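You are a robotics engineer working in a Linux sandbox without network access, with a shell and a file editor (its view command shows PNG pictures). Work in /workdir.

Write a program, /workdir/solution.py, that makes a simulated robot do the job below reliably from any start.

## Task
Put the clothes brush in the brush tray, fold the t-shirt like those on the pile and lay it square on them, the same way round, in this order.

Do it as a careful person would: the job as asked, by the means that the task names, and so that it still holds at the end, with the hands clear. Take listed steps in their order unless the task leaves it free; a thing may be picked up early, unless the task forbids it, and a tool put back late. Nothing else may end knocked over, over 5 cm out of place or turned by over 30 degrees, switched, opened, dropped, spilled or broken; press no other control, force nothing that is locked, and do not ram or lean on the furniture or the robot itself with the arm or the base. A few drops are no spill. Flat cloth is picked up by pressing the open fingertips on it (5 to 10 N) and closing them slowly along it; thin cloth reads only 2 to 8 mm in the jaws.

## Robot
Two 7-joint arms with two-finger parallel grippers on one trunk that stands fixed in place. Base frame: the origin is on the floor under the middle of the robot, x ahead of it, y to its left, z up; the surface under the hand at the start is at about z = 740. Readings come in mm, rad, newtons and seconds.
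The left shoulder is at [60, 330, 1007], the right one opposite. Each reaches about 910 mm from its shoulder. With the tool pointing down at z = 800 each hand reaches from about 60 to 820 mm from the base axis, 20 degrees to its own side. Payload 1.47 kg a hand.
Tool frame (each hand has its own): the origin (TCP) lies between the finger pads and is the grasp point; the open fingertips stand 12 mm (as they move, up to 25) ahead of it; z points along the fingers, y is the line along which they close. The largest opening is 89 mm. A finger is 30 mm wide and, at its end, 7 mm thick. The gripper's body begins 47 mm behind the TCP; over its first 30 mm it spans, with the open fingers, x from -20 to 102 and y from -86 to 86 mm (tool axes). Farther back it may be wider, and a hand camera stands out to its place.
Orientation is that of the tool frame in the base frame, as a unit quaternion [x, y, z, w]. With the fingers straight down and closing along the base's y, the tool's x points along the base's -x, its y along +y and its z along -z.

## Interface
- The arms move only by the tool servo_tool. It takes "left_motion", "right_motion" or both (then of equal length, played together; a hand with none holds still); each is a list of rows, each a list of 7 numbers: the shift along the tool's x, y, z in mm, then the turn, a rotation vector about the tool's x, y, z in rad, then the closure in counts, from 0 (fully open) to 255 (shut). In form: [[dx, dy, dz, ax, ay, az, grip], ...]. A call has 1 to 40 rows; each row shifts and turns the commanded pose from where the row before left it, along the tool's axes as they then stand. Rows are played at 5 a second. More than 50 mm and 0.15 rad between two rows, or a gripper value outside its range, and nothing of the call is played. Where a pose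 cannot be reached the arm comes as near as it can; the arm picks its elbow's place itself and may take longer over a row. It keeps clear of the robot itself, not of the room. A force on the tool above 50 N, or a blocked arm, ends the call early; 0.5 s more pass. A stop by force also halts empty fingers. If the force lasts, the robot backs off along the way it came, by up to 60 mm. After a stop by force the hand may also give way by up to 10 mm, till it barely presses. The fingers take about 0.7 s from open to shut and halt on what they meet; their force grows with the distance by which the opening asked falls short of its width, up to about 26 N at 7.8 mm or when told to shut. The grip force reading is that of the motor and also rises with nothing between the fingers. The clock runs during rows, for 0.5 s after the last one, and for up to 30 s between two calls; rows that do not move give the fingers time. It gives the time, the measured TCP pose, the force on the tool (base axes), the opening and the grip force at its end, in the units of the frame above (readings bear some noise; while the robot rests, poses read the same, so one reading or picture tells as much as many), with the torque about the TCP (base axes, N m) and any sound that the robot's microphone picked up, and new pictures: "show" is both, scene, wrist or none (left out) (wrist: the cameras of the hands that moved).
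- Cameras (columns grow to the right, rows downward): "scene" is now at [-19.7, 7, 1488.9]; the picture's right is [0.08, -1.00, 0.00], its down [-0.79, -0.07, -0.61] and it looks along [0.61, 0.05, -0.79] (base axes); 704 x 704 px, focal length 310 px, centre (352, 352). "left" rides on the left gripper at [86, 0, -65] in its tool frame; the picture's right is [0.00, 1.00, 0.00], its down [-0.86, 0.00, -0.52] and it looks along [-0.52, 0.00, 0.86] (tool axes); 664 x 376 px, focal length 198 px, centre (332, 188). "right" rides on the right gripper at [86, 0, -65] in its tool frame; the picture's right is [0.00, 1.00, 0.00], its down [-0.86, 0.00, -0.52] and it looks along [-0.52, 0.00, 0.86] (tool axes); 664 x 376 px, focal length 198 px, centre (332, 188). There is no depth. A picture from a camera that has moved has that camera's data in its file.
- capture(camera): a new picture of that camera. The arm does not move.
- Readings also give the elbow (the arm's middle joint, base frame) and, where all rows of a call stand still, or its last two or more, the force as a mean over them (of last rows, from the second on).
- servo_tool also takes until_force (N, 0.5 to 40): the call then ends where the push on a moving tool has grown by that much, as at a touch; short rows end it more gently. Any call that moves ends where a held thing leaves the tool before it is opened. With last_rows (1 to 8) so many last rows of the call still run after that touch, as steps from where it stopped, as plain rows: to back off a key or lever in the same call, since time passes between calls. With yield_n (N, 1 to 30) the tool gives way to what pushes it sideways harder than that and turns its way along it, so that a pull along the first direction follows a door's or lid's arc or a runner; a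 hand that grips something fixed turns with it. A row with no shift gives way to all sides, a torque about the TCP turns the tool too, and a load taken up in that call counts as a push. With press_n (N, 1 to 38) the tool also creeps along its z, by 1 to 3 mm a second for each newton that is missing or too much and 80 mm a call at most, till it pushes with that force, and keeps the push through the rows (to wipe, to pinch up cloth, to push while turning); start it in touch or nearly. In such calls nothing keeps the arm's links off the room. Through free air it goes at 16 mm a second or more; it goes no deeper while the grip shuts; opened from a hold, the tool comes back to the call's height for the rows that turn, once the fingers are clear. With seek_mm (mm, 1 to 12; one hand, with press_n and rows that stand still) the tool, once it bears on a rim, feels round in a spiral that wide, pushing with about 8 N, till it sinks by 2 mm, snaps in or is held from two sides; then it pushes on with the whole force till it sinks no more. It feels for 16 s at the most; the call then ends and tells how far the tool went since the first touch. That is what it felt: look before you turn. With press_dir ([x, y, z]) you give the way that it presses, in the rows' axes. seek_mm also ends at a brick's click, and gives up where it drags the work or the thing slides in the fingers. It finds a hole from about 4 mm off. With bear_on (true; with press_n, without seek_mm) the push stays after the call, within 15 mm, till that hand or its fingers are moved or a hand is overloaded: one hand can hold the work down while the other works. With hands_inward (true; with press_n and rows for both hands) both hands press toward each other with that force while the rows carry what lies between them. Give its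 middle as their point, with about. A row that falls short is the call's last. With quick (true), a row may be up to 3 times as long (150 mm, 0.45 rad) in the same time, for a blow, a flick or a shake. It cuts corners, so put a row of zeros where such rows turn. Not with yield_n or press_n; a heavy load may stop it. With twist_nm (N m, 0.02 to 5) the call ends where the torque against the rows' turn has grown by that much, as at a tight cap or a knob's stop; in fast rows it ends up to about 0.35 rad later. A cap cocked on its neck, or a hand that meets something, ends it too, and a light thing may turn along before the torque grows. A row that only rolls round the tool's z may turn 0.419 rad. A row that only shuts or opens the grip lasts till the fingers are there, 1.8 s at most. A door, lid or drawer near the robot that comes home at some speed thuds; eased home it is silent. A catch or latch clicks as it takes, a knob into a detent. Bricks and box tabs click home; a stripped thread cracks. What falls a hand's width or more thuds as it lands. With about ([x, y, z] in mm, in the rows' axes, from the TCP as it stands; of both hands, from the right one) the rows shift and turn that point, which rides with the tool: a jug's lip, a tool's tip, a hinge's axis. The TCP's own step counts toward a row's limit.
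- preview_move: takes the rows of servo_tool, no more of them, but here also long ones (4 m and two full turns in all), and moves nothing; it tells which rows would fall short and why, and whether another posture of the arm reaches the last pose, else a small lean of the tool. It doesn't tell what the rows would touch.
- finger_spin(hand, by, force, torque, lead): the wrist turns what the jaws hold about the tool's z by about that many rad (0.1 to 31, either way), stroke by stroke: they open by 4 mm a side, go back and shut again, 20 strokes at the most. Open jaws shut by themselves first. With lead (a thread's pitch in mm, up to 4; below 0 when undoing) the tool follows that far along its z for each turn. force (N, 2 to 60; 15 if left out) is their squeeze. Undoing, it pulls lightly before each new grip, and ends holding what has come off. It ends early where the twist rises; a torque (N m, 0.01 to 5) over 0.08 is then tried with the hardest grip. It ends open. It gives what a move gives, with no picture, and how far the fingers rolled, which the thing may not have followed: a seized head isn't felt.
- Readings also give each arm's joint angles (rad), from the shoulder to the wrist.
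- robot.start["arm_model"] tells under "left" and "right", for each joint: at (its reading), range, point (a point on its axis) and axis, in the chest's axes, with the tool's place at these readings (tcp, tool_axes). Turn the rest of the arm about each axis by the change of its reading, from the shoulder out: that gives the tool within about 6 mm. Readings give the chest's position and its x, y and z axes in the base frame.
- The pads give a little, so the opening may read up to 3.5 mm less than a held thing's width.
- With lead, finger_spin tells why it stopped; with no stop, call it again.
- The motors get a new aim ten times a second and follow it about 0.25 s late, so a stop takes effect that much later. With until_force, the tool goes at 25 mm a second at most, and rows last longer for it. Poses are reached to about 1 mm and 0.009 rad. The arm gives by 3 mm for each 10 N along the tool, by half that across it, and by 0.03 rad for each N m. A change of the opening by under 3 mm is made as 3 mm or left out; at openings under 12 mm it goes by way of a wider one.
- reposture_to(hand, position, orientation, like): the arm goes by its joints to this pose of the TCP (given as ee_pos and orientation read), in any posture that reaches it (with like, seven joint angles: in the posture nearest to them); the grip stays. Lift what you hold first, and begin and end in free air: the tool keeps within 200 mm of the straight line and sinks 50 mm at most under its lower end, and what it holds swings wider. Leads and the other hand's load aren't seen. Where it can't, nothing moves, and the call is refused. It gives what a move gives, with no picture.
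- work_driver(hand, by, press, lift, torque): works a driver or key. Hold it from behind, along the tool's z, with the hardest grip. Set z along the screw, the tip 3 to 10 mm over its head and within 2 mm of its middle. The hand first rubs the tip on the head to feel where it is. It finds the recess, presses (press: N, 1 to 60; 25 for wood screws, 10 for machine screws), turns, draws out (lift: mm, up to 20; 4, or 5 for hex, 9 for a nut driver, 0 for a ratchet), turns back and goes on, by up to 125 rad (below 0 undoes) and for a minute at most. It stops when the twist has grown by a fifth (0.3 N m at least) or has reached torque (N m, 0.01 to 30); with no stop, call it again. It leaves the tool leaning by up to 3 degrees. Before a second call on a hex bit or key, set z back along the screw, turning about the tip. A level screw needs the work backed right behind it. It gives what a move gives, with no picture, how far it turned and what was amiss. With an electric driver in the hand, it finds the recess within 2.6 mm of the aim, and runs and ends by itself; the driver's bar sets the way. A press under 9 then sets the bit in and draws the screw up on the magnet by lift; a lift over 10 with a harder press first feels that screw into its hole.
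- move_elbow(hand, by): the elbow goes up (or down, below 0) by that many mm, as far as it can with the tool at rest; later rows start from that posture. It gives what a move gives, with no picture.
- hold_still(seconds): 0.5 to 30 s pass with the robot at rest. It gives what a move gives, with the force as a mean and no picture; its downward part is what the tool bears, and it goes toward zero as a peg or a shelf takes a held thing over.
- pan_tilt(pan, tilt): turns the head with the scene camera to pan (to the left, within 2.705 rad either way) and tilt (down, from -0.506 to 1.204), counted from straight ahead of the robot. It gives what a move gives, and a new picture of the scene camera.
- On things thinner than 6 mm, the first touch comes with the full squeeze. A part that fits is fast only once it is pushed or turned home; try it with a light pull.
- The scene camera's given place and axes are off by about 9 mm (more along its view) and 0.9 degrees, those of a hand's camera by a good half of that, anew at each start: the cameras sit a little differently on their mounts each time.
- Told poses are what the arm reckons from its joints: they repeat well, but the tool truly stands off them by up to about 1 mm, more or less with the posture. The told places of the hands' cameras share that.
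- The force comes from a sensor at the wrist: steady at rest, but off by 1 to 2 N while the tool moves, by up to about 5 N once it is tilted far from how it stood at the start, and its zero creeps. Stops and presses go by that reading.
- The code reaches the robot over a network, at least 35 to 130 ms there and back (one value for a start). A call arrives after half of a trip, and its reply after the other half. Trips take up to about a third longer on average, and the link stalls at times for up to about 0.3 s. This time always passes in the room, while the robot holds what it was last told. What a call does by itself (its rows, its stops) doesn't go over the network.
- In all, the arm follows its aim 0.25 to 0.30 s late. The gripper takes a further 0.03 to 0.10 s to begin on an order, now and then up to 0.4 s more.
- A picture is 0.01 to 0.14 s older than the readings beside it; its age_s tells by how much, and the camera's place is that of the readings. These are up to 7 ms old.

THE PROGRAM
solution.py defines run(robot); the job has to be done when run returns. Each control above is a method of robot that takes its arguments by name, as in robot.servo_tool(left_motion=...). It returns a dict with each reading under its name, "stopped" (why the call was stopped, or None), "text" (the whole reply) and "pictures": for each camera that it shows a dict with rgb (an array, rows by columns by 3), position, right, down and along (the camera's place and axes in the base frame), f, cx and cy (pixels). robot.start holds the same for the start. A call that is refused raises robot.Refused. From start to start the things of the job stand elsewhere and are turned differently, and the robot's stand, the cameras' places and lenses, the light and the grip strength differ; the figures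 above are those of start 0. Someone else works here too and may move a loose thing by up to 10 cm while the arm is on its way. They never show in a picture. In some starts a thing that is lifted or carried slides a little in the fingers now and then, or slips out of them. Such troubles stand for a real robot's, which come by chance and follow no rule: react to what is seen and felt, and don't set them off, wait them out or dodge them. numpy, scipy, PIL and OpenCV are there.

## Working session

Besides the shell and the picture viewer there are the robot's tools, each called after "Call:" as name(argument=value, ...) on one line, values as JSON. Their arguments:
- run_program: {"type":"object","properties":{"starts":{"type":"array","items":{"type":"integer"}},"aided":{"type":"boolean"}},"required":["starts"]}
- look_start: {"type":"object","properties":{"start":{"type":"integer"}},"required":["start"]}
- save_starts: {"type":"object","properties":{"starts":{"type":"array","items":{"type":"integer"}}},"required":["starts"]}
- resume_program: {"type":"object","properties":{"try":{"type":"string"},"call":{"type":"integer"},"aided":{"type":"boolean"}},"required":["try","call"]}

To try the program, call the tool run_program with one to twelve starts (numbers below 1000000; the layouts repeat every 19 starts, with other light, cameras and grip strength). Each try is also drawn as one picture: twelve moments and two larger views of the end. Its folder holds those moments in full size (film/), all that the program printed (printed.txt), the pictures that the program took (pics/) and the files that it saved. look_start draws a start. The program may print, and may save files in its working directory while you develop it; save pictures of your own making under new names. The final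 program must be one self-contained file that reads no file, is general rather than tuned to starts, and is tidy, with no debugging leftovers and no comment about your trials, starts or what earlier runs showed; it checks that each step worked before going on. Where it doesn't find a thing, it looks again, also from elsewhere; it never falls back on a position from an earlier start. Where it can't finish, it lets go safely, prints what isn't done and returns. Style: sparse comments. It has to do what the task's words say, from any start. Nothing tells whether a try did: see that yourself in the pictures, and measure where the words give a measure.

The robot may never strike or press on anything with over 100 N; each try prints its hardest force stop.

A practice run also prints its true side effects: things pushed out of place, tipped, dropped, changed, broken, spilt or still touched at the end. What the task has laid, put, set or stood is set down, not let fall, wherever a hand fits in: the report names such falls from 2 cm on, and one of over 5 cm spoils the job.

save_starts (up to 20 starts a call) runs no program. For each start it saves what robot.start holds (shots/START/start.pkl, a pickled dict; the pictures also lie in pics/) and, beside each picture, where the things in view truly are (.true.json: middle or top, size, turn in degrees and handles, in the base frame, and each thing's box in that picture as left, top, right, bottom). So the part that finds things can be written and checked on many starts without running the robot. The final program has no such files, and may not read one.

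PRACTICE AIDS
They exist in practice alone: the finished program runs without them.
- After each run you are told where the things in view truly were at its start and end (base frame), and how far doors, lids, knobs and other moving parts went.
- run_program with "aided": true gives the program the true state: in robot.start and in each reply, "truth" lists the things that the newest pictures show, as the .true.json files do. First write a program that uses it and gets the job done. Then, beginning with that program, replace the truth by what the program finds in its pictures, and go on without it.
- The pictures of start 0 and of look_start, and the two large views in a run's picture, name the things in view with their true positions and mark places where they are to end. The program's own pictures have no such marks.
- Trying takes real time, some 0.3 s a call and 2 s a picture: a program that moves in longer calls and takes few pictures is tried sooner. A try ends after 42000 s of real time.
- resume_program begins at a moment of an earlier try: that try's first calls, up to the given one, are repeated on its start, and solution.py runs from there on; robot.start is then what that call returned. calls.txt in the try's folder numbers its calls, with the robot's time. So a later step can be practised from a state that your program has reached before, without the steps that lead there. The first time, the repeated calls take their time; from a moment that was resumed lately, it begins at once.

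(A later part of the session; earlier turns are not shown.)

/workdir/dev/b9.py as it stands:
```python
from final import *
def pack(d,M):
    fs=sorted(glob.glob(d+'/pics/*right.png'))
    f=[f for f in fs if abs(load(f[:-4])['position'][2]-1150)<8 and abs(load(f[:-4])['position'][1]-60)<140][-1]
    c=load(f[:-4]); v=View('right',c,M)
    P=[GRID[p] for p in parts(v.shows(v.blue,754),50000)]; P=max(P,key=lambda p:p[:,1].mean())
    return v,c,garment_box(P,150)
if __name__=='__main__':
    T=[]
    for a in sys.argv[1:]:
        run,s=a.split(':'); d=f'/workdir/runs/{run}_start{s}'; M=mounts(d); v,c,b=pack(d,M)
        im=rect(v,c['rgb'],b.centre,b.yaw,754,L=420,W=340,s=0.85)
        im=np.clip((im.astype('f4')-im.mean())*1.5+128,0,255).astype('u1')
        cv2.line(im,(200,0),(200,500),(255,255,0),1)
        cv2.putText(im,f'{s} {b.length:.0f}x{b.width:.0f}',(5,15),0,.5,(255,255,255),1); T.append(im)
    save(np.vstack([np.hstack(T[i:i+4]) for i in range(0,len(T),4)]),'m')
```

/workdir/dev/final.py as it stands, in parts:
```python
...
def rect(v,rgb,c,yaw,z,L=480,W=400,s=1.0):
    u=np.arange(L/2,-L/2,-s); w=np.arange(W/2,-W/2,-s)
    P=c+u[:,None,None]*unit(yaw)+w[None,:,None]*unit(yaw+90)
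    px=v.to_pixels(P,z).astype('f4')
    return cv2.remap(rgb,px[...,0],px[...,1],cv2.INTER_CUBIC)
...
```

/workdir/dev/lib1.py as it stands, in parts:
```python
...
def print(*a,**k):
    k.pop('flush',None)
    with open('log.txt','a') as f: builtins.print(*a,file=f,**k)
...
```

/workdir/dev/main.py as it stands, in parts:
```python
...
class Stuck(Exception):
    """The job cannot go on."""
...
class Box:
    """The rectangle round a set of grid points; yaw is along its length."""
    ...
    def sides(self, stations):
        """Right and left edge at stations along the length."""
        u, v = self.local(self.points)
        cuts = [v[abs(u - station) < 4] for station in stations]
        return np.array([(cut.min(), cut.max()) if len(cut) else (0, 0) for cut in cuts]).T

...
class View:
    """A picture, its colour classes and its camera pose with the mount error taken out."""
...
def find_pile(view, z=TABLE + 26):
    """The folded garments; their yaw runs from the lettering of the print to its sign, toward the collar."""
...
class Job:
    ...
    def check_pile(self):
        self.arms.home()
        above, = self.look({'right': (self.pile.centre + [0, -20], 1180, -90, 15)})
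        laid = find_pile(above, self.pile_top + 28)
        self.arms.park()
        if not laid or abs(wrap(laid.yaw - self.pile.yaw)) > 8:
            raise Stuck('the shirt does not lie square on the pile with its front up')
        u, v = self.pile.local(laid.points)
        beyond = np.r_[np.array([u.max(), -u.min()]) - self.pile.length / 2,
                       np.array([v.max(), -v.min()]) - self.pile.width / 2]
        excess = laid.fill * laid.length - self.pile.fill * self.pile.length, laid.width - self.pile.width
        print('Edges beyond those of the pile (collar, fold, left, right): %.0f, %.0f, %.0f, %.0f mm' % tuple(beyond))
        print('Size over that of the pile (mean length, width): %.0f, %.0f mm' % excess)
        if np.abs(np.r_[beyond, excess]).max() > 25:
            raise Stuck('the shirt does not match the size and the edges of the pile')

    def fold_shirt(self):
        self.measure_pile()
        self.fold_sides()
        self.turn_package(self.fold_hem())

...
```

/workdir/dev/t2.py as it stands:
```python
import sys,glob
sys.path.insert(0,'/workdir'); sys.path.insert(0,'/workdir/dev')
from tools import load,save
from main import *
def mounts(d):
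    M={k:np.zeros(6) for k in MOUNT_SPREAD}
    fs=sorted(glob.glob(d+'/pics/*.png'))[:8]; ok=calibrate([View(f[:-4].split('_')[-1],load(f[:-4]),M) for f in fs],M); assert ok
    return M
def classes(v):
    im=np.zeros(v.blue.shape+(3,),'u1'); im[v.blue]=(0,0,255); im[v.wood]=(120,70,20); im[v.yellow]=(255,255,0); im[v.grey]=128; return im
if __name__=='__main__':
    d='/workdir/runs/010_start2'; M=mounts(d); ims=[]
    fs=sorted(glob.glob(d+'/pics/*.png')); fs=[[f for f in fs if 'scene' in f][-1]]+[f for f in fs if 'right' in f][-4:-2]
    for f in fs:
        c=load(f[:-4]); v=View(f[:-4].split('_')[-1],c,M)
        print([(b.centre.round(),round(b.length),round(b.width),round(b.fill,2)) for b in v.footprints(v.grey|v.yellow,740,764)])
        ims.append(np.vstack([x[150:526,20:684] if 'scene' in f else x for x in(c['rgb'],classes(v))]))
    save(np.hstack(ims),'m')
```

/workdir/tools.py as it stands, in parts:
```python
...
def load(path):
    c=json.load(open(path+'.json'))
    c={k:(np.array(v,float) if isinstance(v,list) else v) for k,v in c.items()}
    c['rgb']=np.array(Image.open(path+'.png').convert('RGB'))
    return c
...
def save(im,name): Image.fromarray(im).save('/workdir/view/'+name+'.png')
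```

View /workdir/view/m.png

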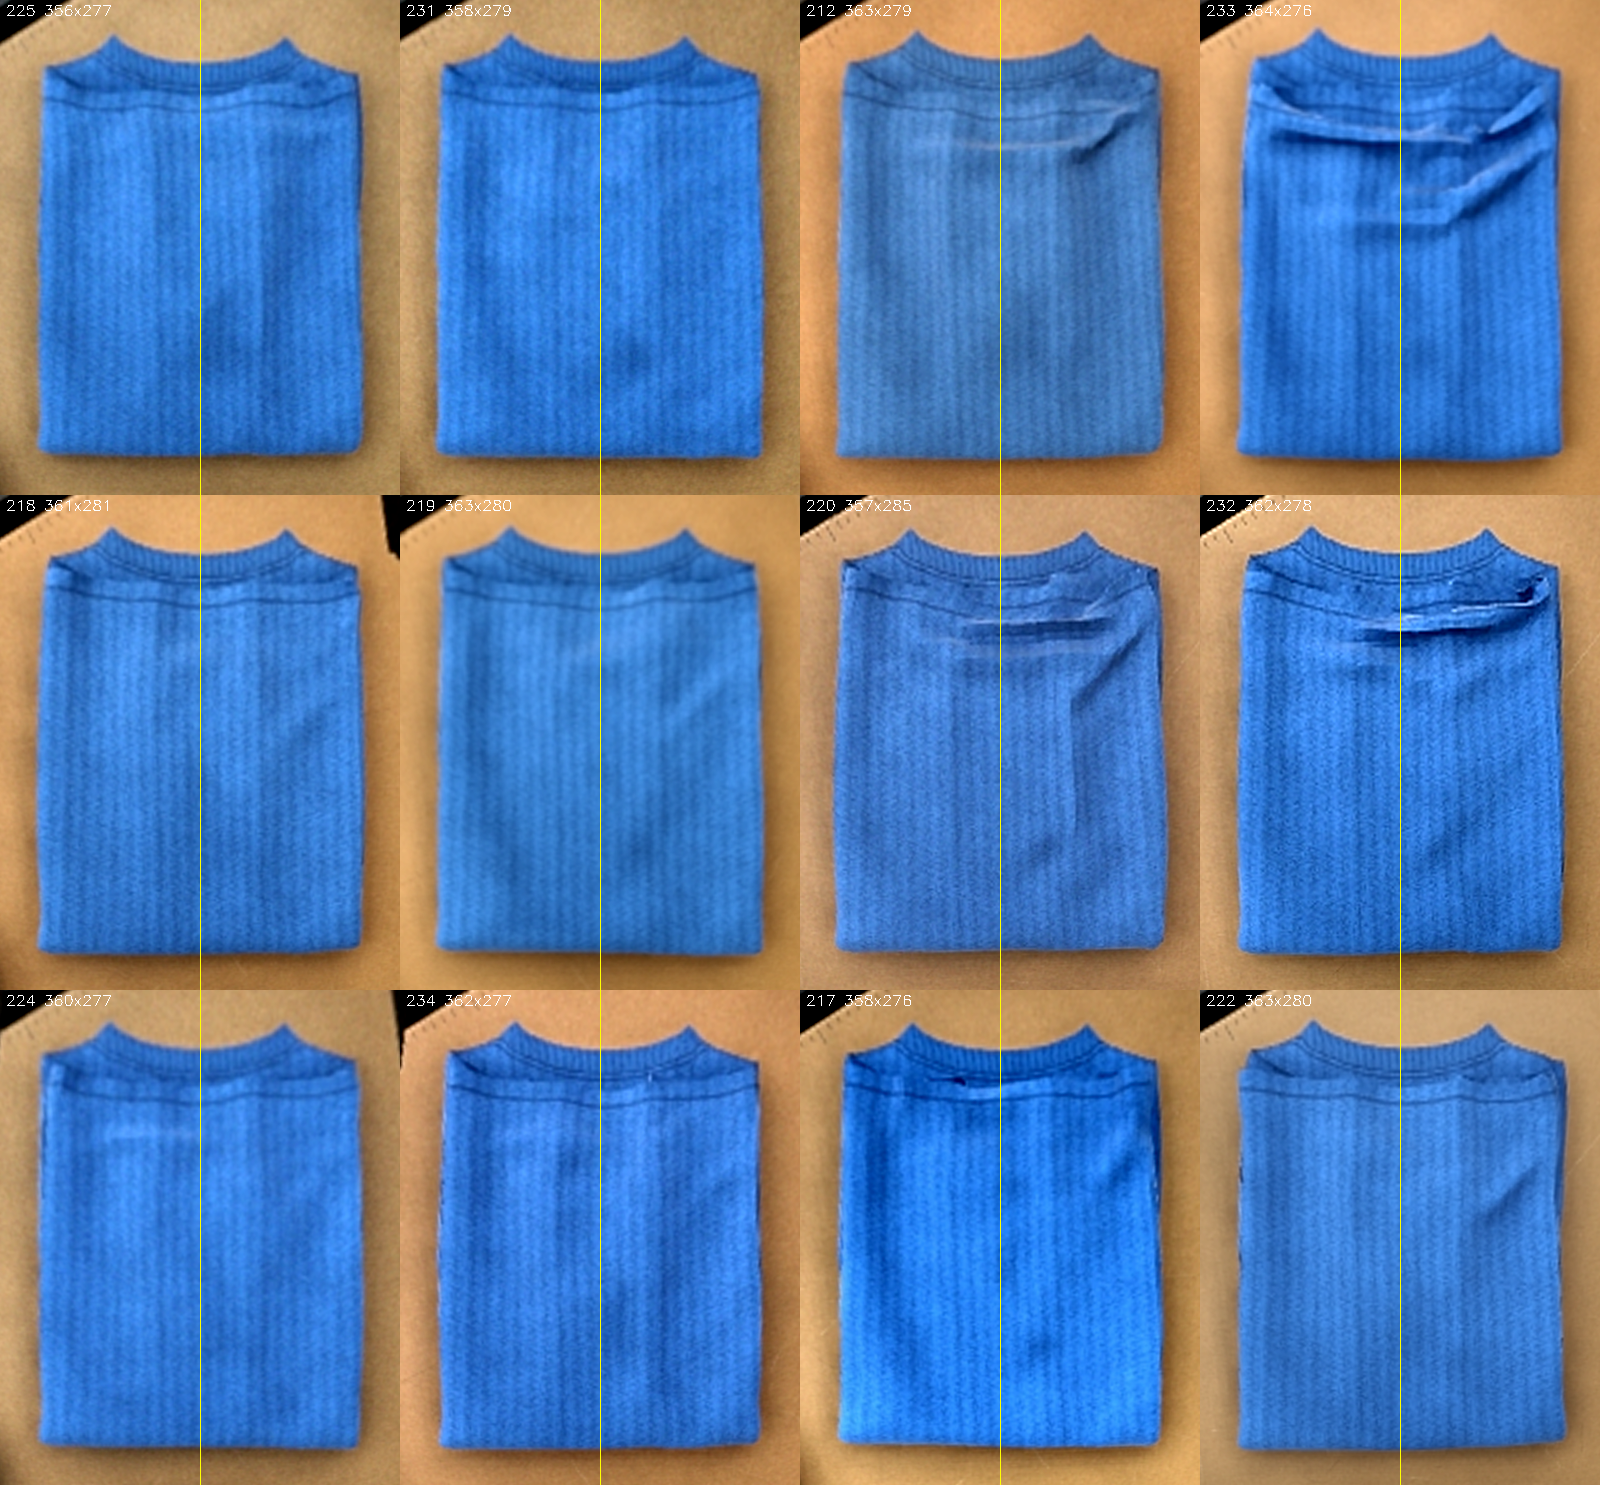

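```bash
cd /workdir/dev; ls -t *.py | head -60 | tr '\n' ' '; echo; for f in f1 f2 f4; do echo "== $f"; grep -E "^(def [A-Z]|VAR|[A-Z]+=)" $f.py | grep -v "^STARTS\|^PIC" | cut -c1-420; done; grep -n "taper" main0*.py | grep "at_shoulder, taper"; diff <(sed -n '/def lay_on_pile/,/def check_pile/p' main014.py) <(sed -n '/def lay_on_pile/,/def check_pile/p' main.py) | cut -c1-170 | head -40; ls ../runs/018_start112/pics | grep png | tail -14 | tr '\n' ' '
```

```text
b9.py b8.py main021.py b7.py main.py b6.py b5.py f6.py b3.py b4.py b2.py b1.py main019.py main018.py f5.py main016.py trayv.py f4.py main014.py hangv.py hang.py f3.py main013.py takev.py cuffv.py tz.py inter.py sidev.py f2.py main012.py g2.py tw.py tk.py hem.py pw.py final.py g1.py scenes.py f1.py t8.py t7.py t2.py d1.py mk.py proxy.py t6.py t5.py t4.py t3.py v.py tfind.py tcal.py colours.py stage.py e7.py lib2.py e6.py lib1.py e5.py lib.py 
== f1
LOW="self.pile_top + 32"; SW="opening=30, sweep=18"
A=[];B=[(LOW,"self.pile_top + 26"),(SW,"opening=30, sweep=24")];C=[(LOW,"self.pile_top + 39"),(SW,"opening=30, sweep=24")]
VAR={0:A,1:A,2:A,3:A,4:B,6:B,5:B,14:B,7:C,10:C,8:C,16:C}
== f2
def H(inset,tilt): return [("self.arms, 32, 20, 0",f"self.arms, 32, {inset}, {tilt}")]
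def D(d): return [("FOLD_DEPTH = 42.0",f"FOLD_DEPTH = {d}")]
VAR={1:Hb+D(40),2:Hc+D(48),3:Hd+D(40),6:Ha+D(48),11:Hb+D(48),16:Hc+D(40),0:Hd+D(48),4:Ha+D(40),7:Hb+D(40),14:Hc+D(48),9:Hb+D(48),13:Ha+D(44)}
== f4
def V(inset,depth,spread): return [("= 45.0, 40.0",f"= {depth}, {inset}"),("side * half * unit(yaw + 90)",f"side * (half + {spread}) * unit(yaw + 90)")]
VAR={100:(40,45,0),101:(52,45,0),102:(40,56,0),103:(52,56,0),104:(40,45,4),105:(52,45,4),106:(40,56,4),107:(52,56,4),108:(52,56,0),109:(40,56,0),110:(52,45,4),111:(52,56,4)}
main013.py:662:        at_shoulder, taper = self.pile.width / 2 + 1, 4
main014.py:663:        at_shoulder, taper = self.pile.width / 2 + 1, 4
main016.py:663:        at_shoulder, taper = self.pile.width / 2, 9
main018.py:664:        at_shoulder, taper = self.pile.width / 2 + 4, 9
main019.py:679:        at_shoulder, taper = self.pile.width / 2 + 5, 9
main021.py:684:        at_shoulder, taper = self.pile.width / 2 + 5, 9
6c6
<         landing, last = pile.at(package.length / 2 - 10), pile.at(FOLD_DEPTH - 5 - package.length / 2)
---
>         landing, last = pile.at(package.length / 2 - 10), pile.at(FOLD_DEPTH - 3 - package.length / 2)
8c8,9
<         lead = 12
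---
>         # The left hand leads a little, which keeps the collar on the pile's middle line.
>         lead = 10
16c17,18
<                     tip = np.r_[point + side * half * unit(yaw + 90), z] + side * lead / 2 * np.r_[-near * pile.along, far]
---
>                     tip = np.r_[point + side * half * unit(yaw + 90), z]
>                     tip += side * lead / 2 * np.r_[-near * pile.along, far]
27c29
<         self.release({hand: (-pile.along, 30) for hand in SIDE}, opening=30, dip=0)
---
>         self.release({hand: (-pile.along, FOLD_DEPTH - 15) for hand in SIDE}, opening=30, dip=0)
140_right.png 145_scene.png 147_right.png 151_left.png 152_right.png 157_scene.png 159_scene.png 161_scene.png 170_right.png 173_scene.png 175_scene.png 178_scene.png 180_right.png 183_left.png 
```

```bash
cd /workdir/dev; ls ../runs/022_start225/film ../runs/022_start231/film | tr '\n' ' '; cat > b10.py <<'E'
from final import *
rows=[]
for s in (112,117,124,120):
    d=f'/workdir/runs/018_start{s}'; M=mounts(d); fs=sorted(glob.glob(d+'/pics/*.png'))
    k=[i for i,f in enumerate(fs) if 'right' in f and load(f[:-4])['position'][2]>1170 and load(f[:-4])['position'][1]<-200][-1]
    t=[]
    for f in fs[k-3:k]:
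        c=load(f[:-4]); q=c['f']/310; h=int(210*q); cy=int(352-60*q); cx=int(352+95*q)
        t.append(cv2.resize(c['rgb'][max(0,cy-h):cy+h,cx-h:cx+h],(420,420)))
    c=load(fs[k][:-4]); v=View('right',c,M); l=find_pile(v,797)
    t.append(rect(v,c['rgb'],l.centre,0,797,L=420,W=340)); rows.append(np.hstack(t))
save(np.vstack(rows),'m')
E
python b10.py
```

```text
../runs/022_start225/film: 00_0s.png 01_16s.png 02_41s.png 03_53s.png 04_69s.png 05_107s.png 06_138s.png 07_162s.png 08_191s.png 09_216s.png 10_272s.png 11_303s.png  ../runs/022_start231/film: 00_0s.png 01_17s.png 02_34s.png 03_55s.png 04_71s.png 05_111s.png 06_144s.png 07_175s.png 08_200s.png 09_225s.png 10_298s.png 11_318s.png 
```

View /workdir/view/m.png

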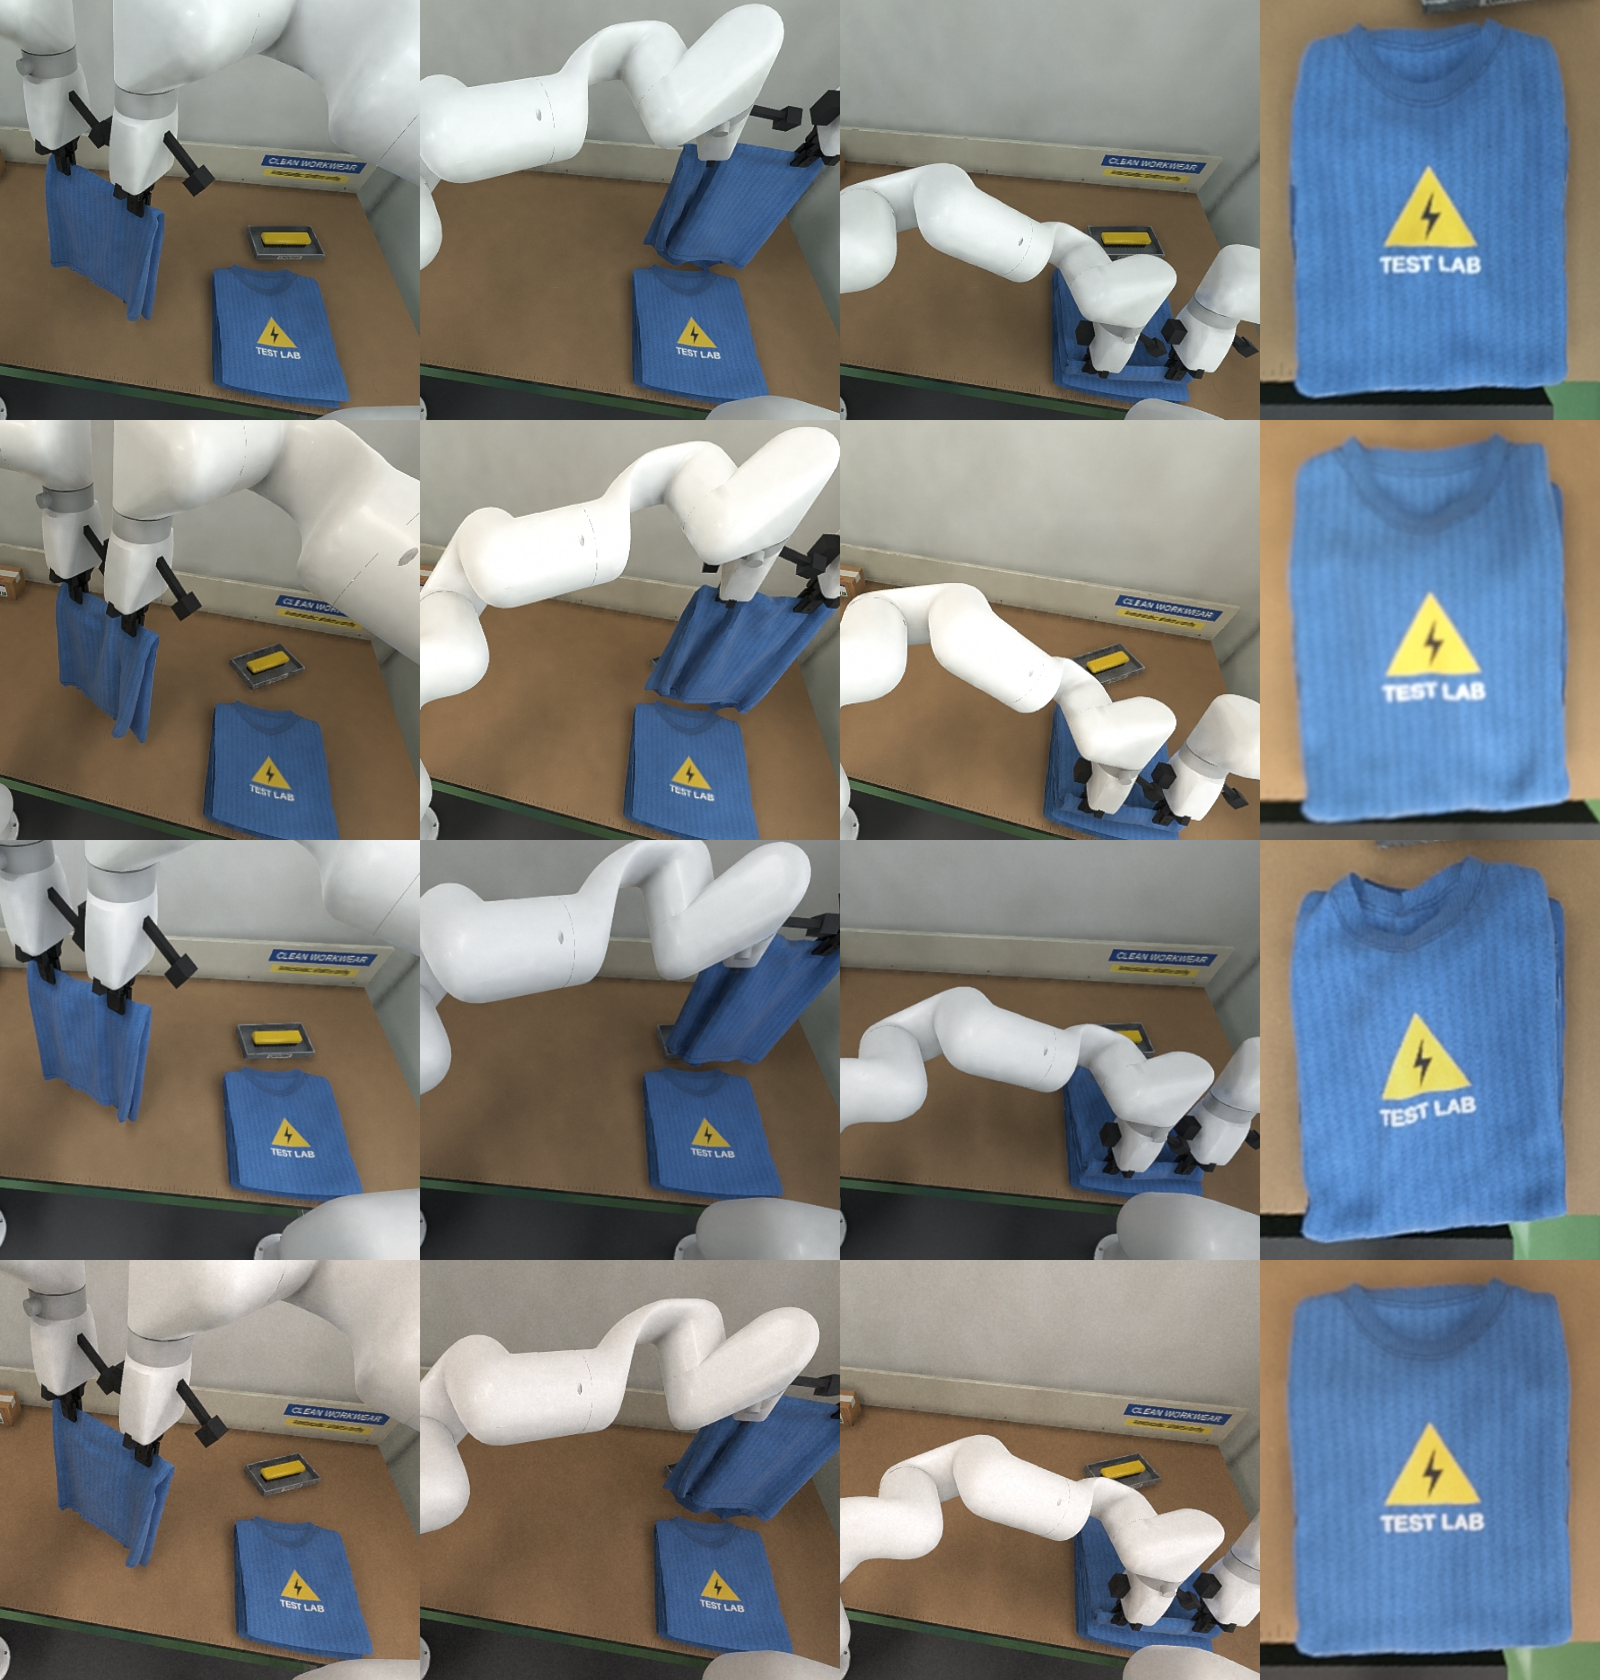

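```bash
cd /workdir/dev; cat > b11.py <<'E'
from b9 import *
R=[]
for run in sys.argv[1:]:
    for d in sorted(glob.glob(f'/workdir/runs/{run}_start*')):
        M=mounts(d); fs=sorted(glob.glob(d+'/pics/*right.png'))[1:]
        cands=[f for f in fs if load(f[:-4])['position'][2]>1170 and load(f[:-4])['position'][1]<-200]
        if len(cands)<3: continue
        l=find_pile(View('right',load(cands[-1][:-4]),M),800); p=find_pile(View('right',load(cands[0][:-4]),M),766); b=Box(l.points,p.yaw)
        w=np.ptp(b.sides(np.array([-150,-75,0,60,120.])),axis=0)+2; r,le=b.sides(np.arange(-150,140,5.))
        _,_,k=pack(d,M); kw=np.ptp(k.sides(np.array([-150,-75,0,60,120.])),axis=0)+2
        pw=np.ptp(p.sides(np.array([-150,-75,0,60,120.])),axis=0)+2
        R.append([*w,b.width,le.max()-np.median(le),np.median(r)-r.min(),*kw,*pw])
R=np.array(R); np.set_printoptions(precision=0,suppress=True,linewidth=200,floatmode='fixed')
print('n',len(R),' laid w(-150,-75,0,60,120), overall, beyond L, R | package | pile')
for n,f in (('mean',np.mean),('min ',np.min),('max ',np.max)): print(n,f(R,axis=0))
E
python b11.py 021 022
```

```text
n 24  laid w(-150,-75,0,60,120), overall, beyond L, R | package | pile
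mean [267. 270. 277. 281. 271. 285.   5.   5. 275. 277. 275. 273. 271. 280. 272. 278. 283. 284.]
min  [262. 264. 268. 272. 260. 276.   1.   2. 271. 272. 270. 268. 263. 278. 270. 276. 280. 282.]
max  [272. 276. 288. 296. 280. 297.  13.   9. 280. 284. 280. 276. 279. 282. 274. 280. 286. 286.]
```

```bash
cd /workdir/dev; python - <<'E'
s=open('main.py').read()
a="at_shoulder, taper = self.pile.width / 2 + 5, 9"; assert a in s
s=s.replace(a,"at_shoulder, taper = self.pile.width / 2 + 7, 15")
old=s[s.index("        print('Edges beyond those"):s.index("    def fold_shirt(self):")]
new='''        sides = laid.sides(np.linspace(-0.4, 0.4, 40) * laid.length) * [[-1], [1]]
        bulge = np.max(sides.max(1) - np.median(sides, axis=1))
        print('Edges beyond those of the pile (collar, fold, left, right): %.0f, %.0f, %.0f, %.0f mm' % tuple(beyond))
        print('Over the size of the pile (mean length, width): %.0f, %.0f mm; sticking out: %.0f mm' % (*excess, bulge))
        if np.abs(np.r_[beyond, excess]).max() > 25 or bulge > 15:
            raise Stuck('the shirt does not match the size and the edges of the pile')

'''
open('main.py','w').write(s.replace(old,new))
E
cat > b7.py <<'E'
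from t2 import *
class A:
    def home(s): pass
    def park(s): pass
for d in ('022_start225','022_start231','021_start212','022_start233','022_start227'):
    d='/workdir/runs/'+d; M=mounts(d); fs=sorted(glob.glob(d+'/pics/*right.png'))[1:]
    cands=[f for f in fs if load(f[:-4])['position'][2]>1170 and load(f[:-4])['position'][1]<-200]
    v0,v1=[View('right',load(c[:-4]),M) for c in (cands[0],cands[-1])]
    j=Job.__new__(Job); j.arms=A(); j.pile_top=770.; j.pile=find_pile(v0,765); j.look=lambda s:[v1]
    try: j.check_pile()
    except Stuck as e: print('STUCK',e)
E
python b7.py | grep -v Edges; awk 'length>120' main.py | wc -l; diff main021.py main.py; cp main.py ../solution.py; cp main.py main023.py
```

```text
Over the size of the pile (mean length, width): -4, 14 mm; sticking out: 10 mm
Over the size of the pile (mean length, width): 1, 4 mm; sticking out: 11 mm
Over the size of the pile (mean length, width): -1, 13 mm; sticking out: 14 mm
Over the size of the pile (mean length, width): 10, 4 mm; sticking out: 8 mm
Over the size of the pile (mean length, width): 12, -3 mm; sticking out: 4 mm
0
684c684
<         at_shoulder, taper = self.pile.width / 2 + 5, 9
---
>         at_shoulder, taper = self.pile.width / 2 + 7, 15
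854a855,856
>         sides = laid.sides(np.linspace(-0.4, 0.4, 40) * laid.length) * [[-1], [1]]
>         bulge = np.max(sides.max(1) - np.median(sides, axis=1))
856,857c858,859
<         print('Size over that of the pile (mean length, width): %.0f, %.0f mm' % excess)
<         if np.abs(np.r_[beyond, excess]).max() > 25:
---
>         print('Over the size of the pile (mean length, width): %.0f, %.0f mm; sticking out: %.0f mm' % (*excess, bulge))
>         if np.abs(np.r_[beyond, excess]).max() > 25 or bulge > 15:
```

```bash
cd /workdir; md5sum solution.py dev/main.py dev/main021.py dev/main023.py; diff dev/main021.py solution.py; wc -l solution.py; python -c "import ast;ast.parse(open('solution.py').read())"
```

```text
68399703682d6d150ce47df51fee878e  solution.py
68399703682d6d150ce47df51fee878e  dev/main.py
d6a0ac2f7c842638d684888b044ed779  dev/main021.py
68399703682d6d150ce47df51fee878e  dev/main023.py
684c684
<         at_shoulder, taper = self.pile.width / 2 + 5, 9
---
>         at_shoulder, taper = self.pile.width / 2 + 7, 15
854a855,856
>         sides = laid.sides(np.linspace(-0.4, 0.4, 40) * laid.length) * [[-1], [1]]
>         bulge = np.max(sides.max(1) - np.median(sides, axis=1))
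856,857c858,859
<         print('Size over that of the pile (mean length, width): %.0f, %.0f mm' % excess)
<         if np.abs(np.r_[beyond, excess]).max() > 25:
---
>         print('Over the size of the pile (mean length, width): %.0f, %.0f mm; sticking out: %.0f mm' % (*excess, bulge))
>         if np.abs(np.r_[beyond, excess]).max() > 25 or bulge > 15:
890 solution.py
```

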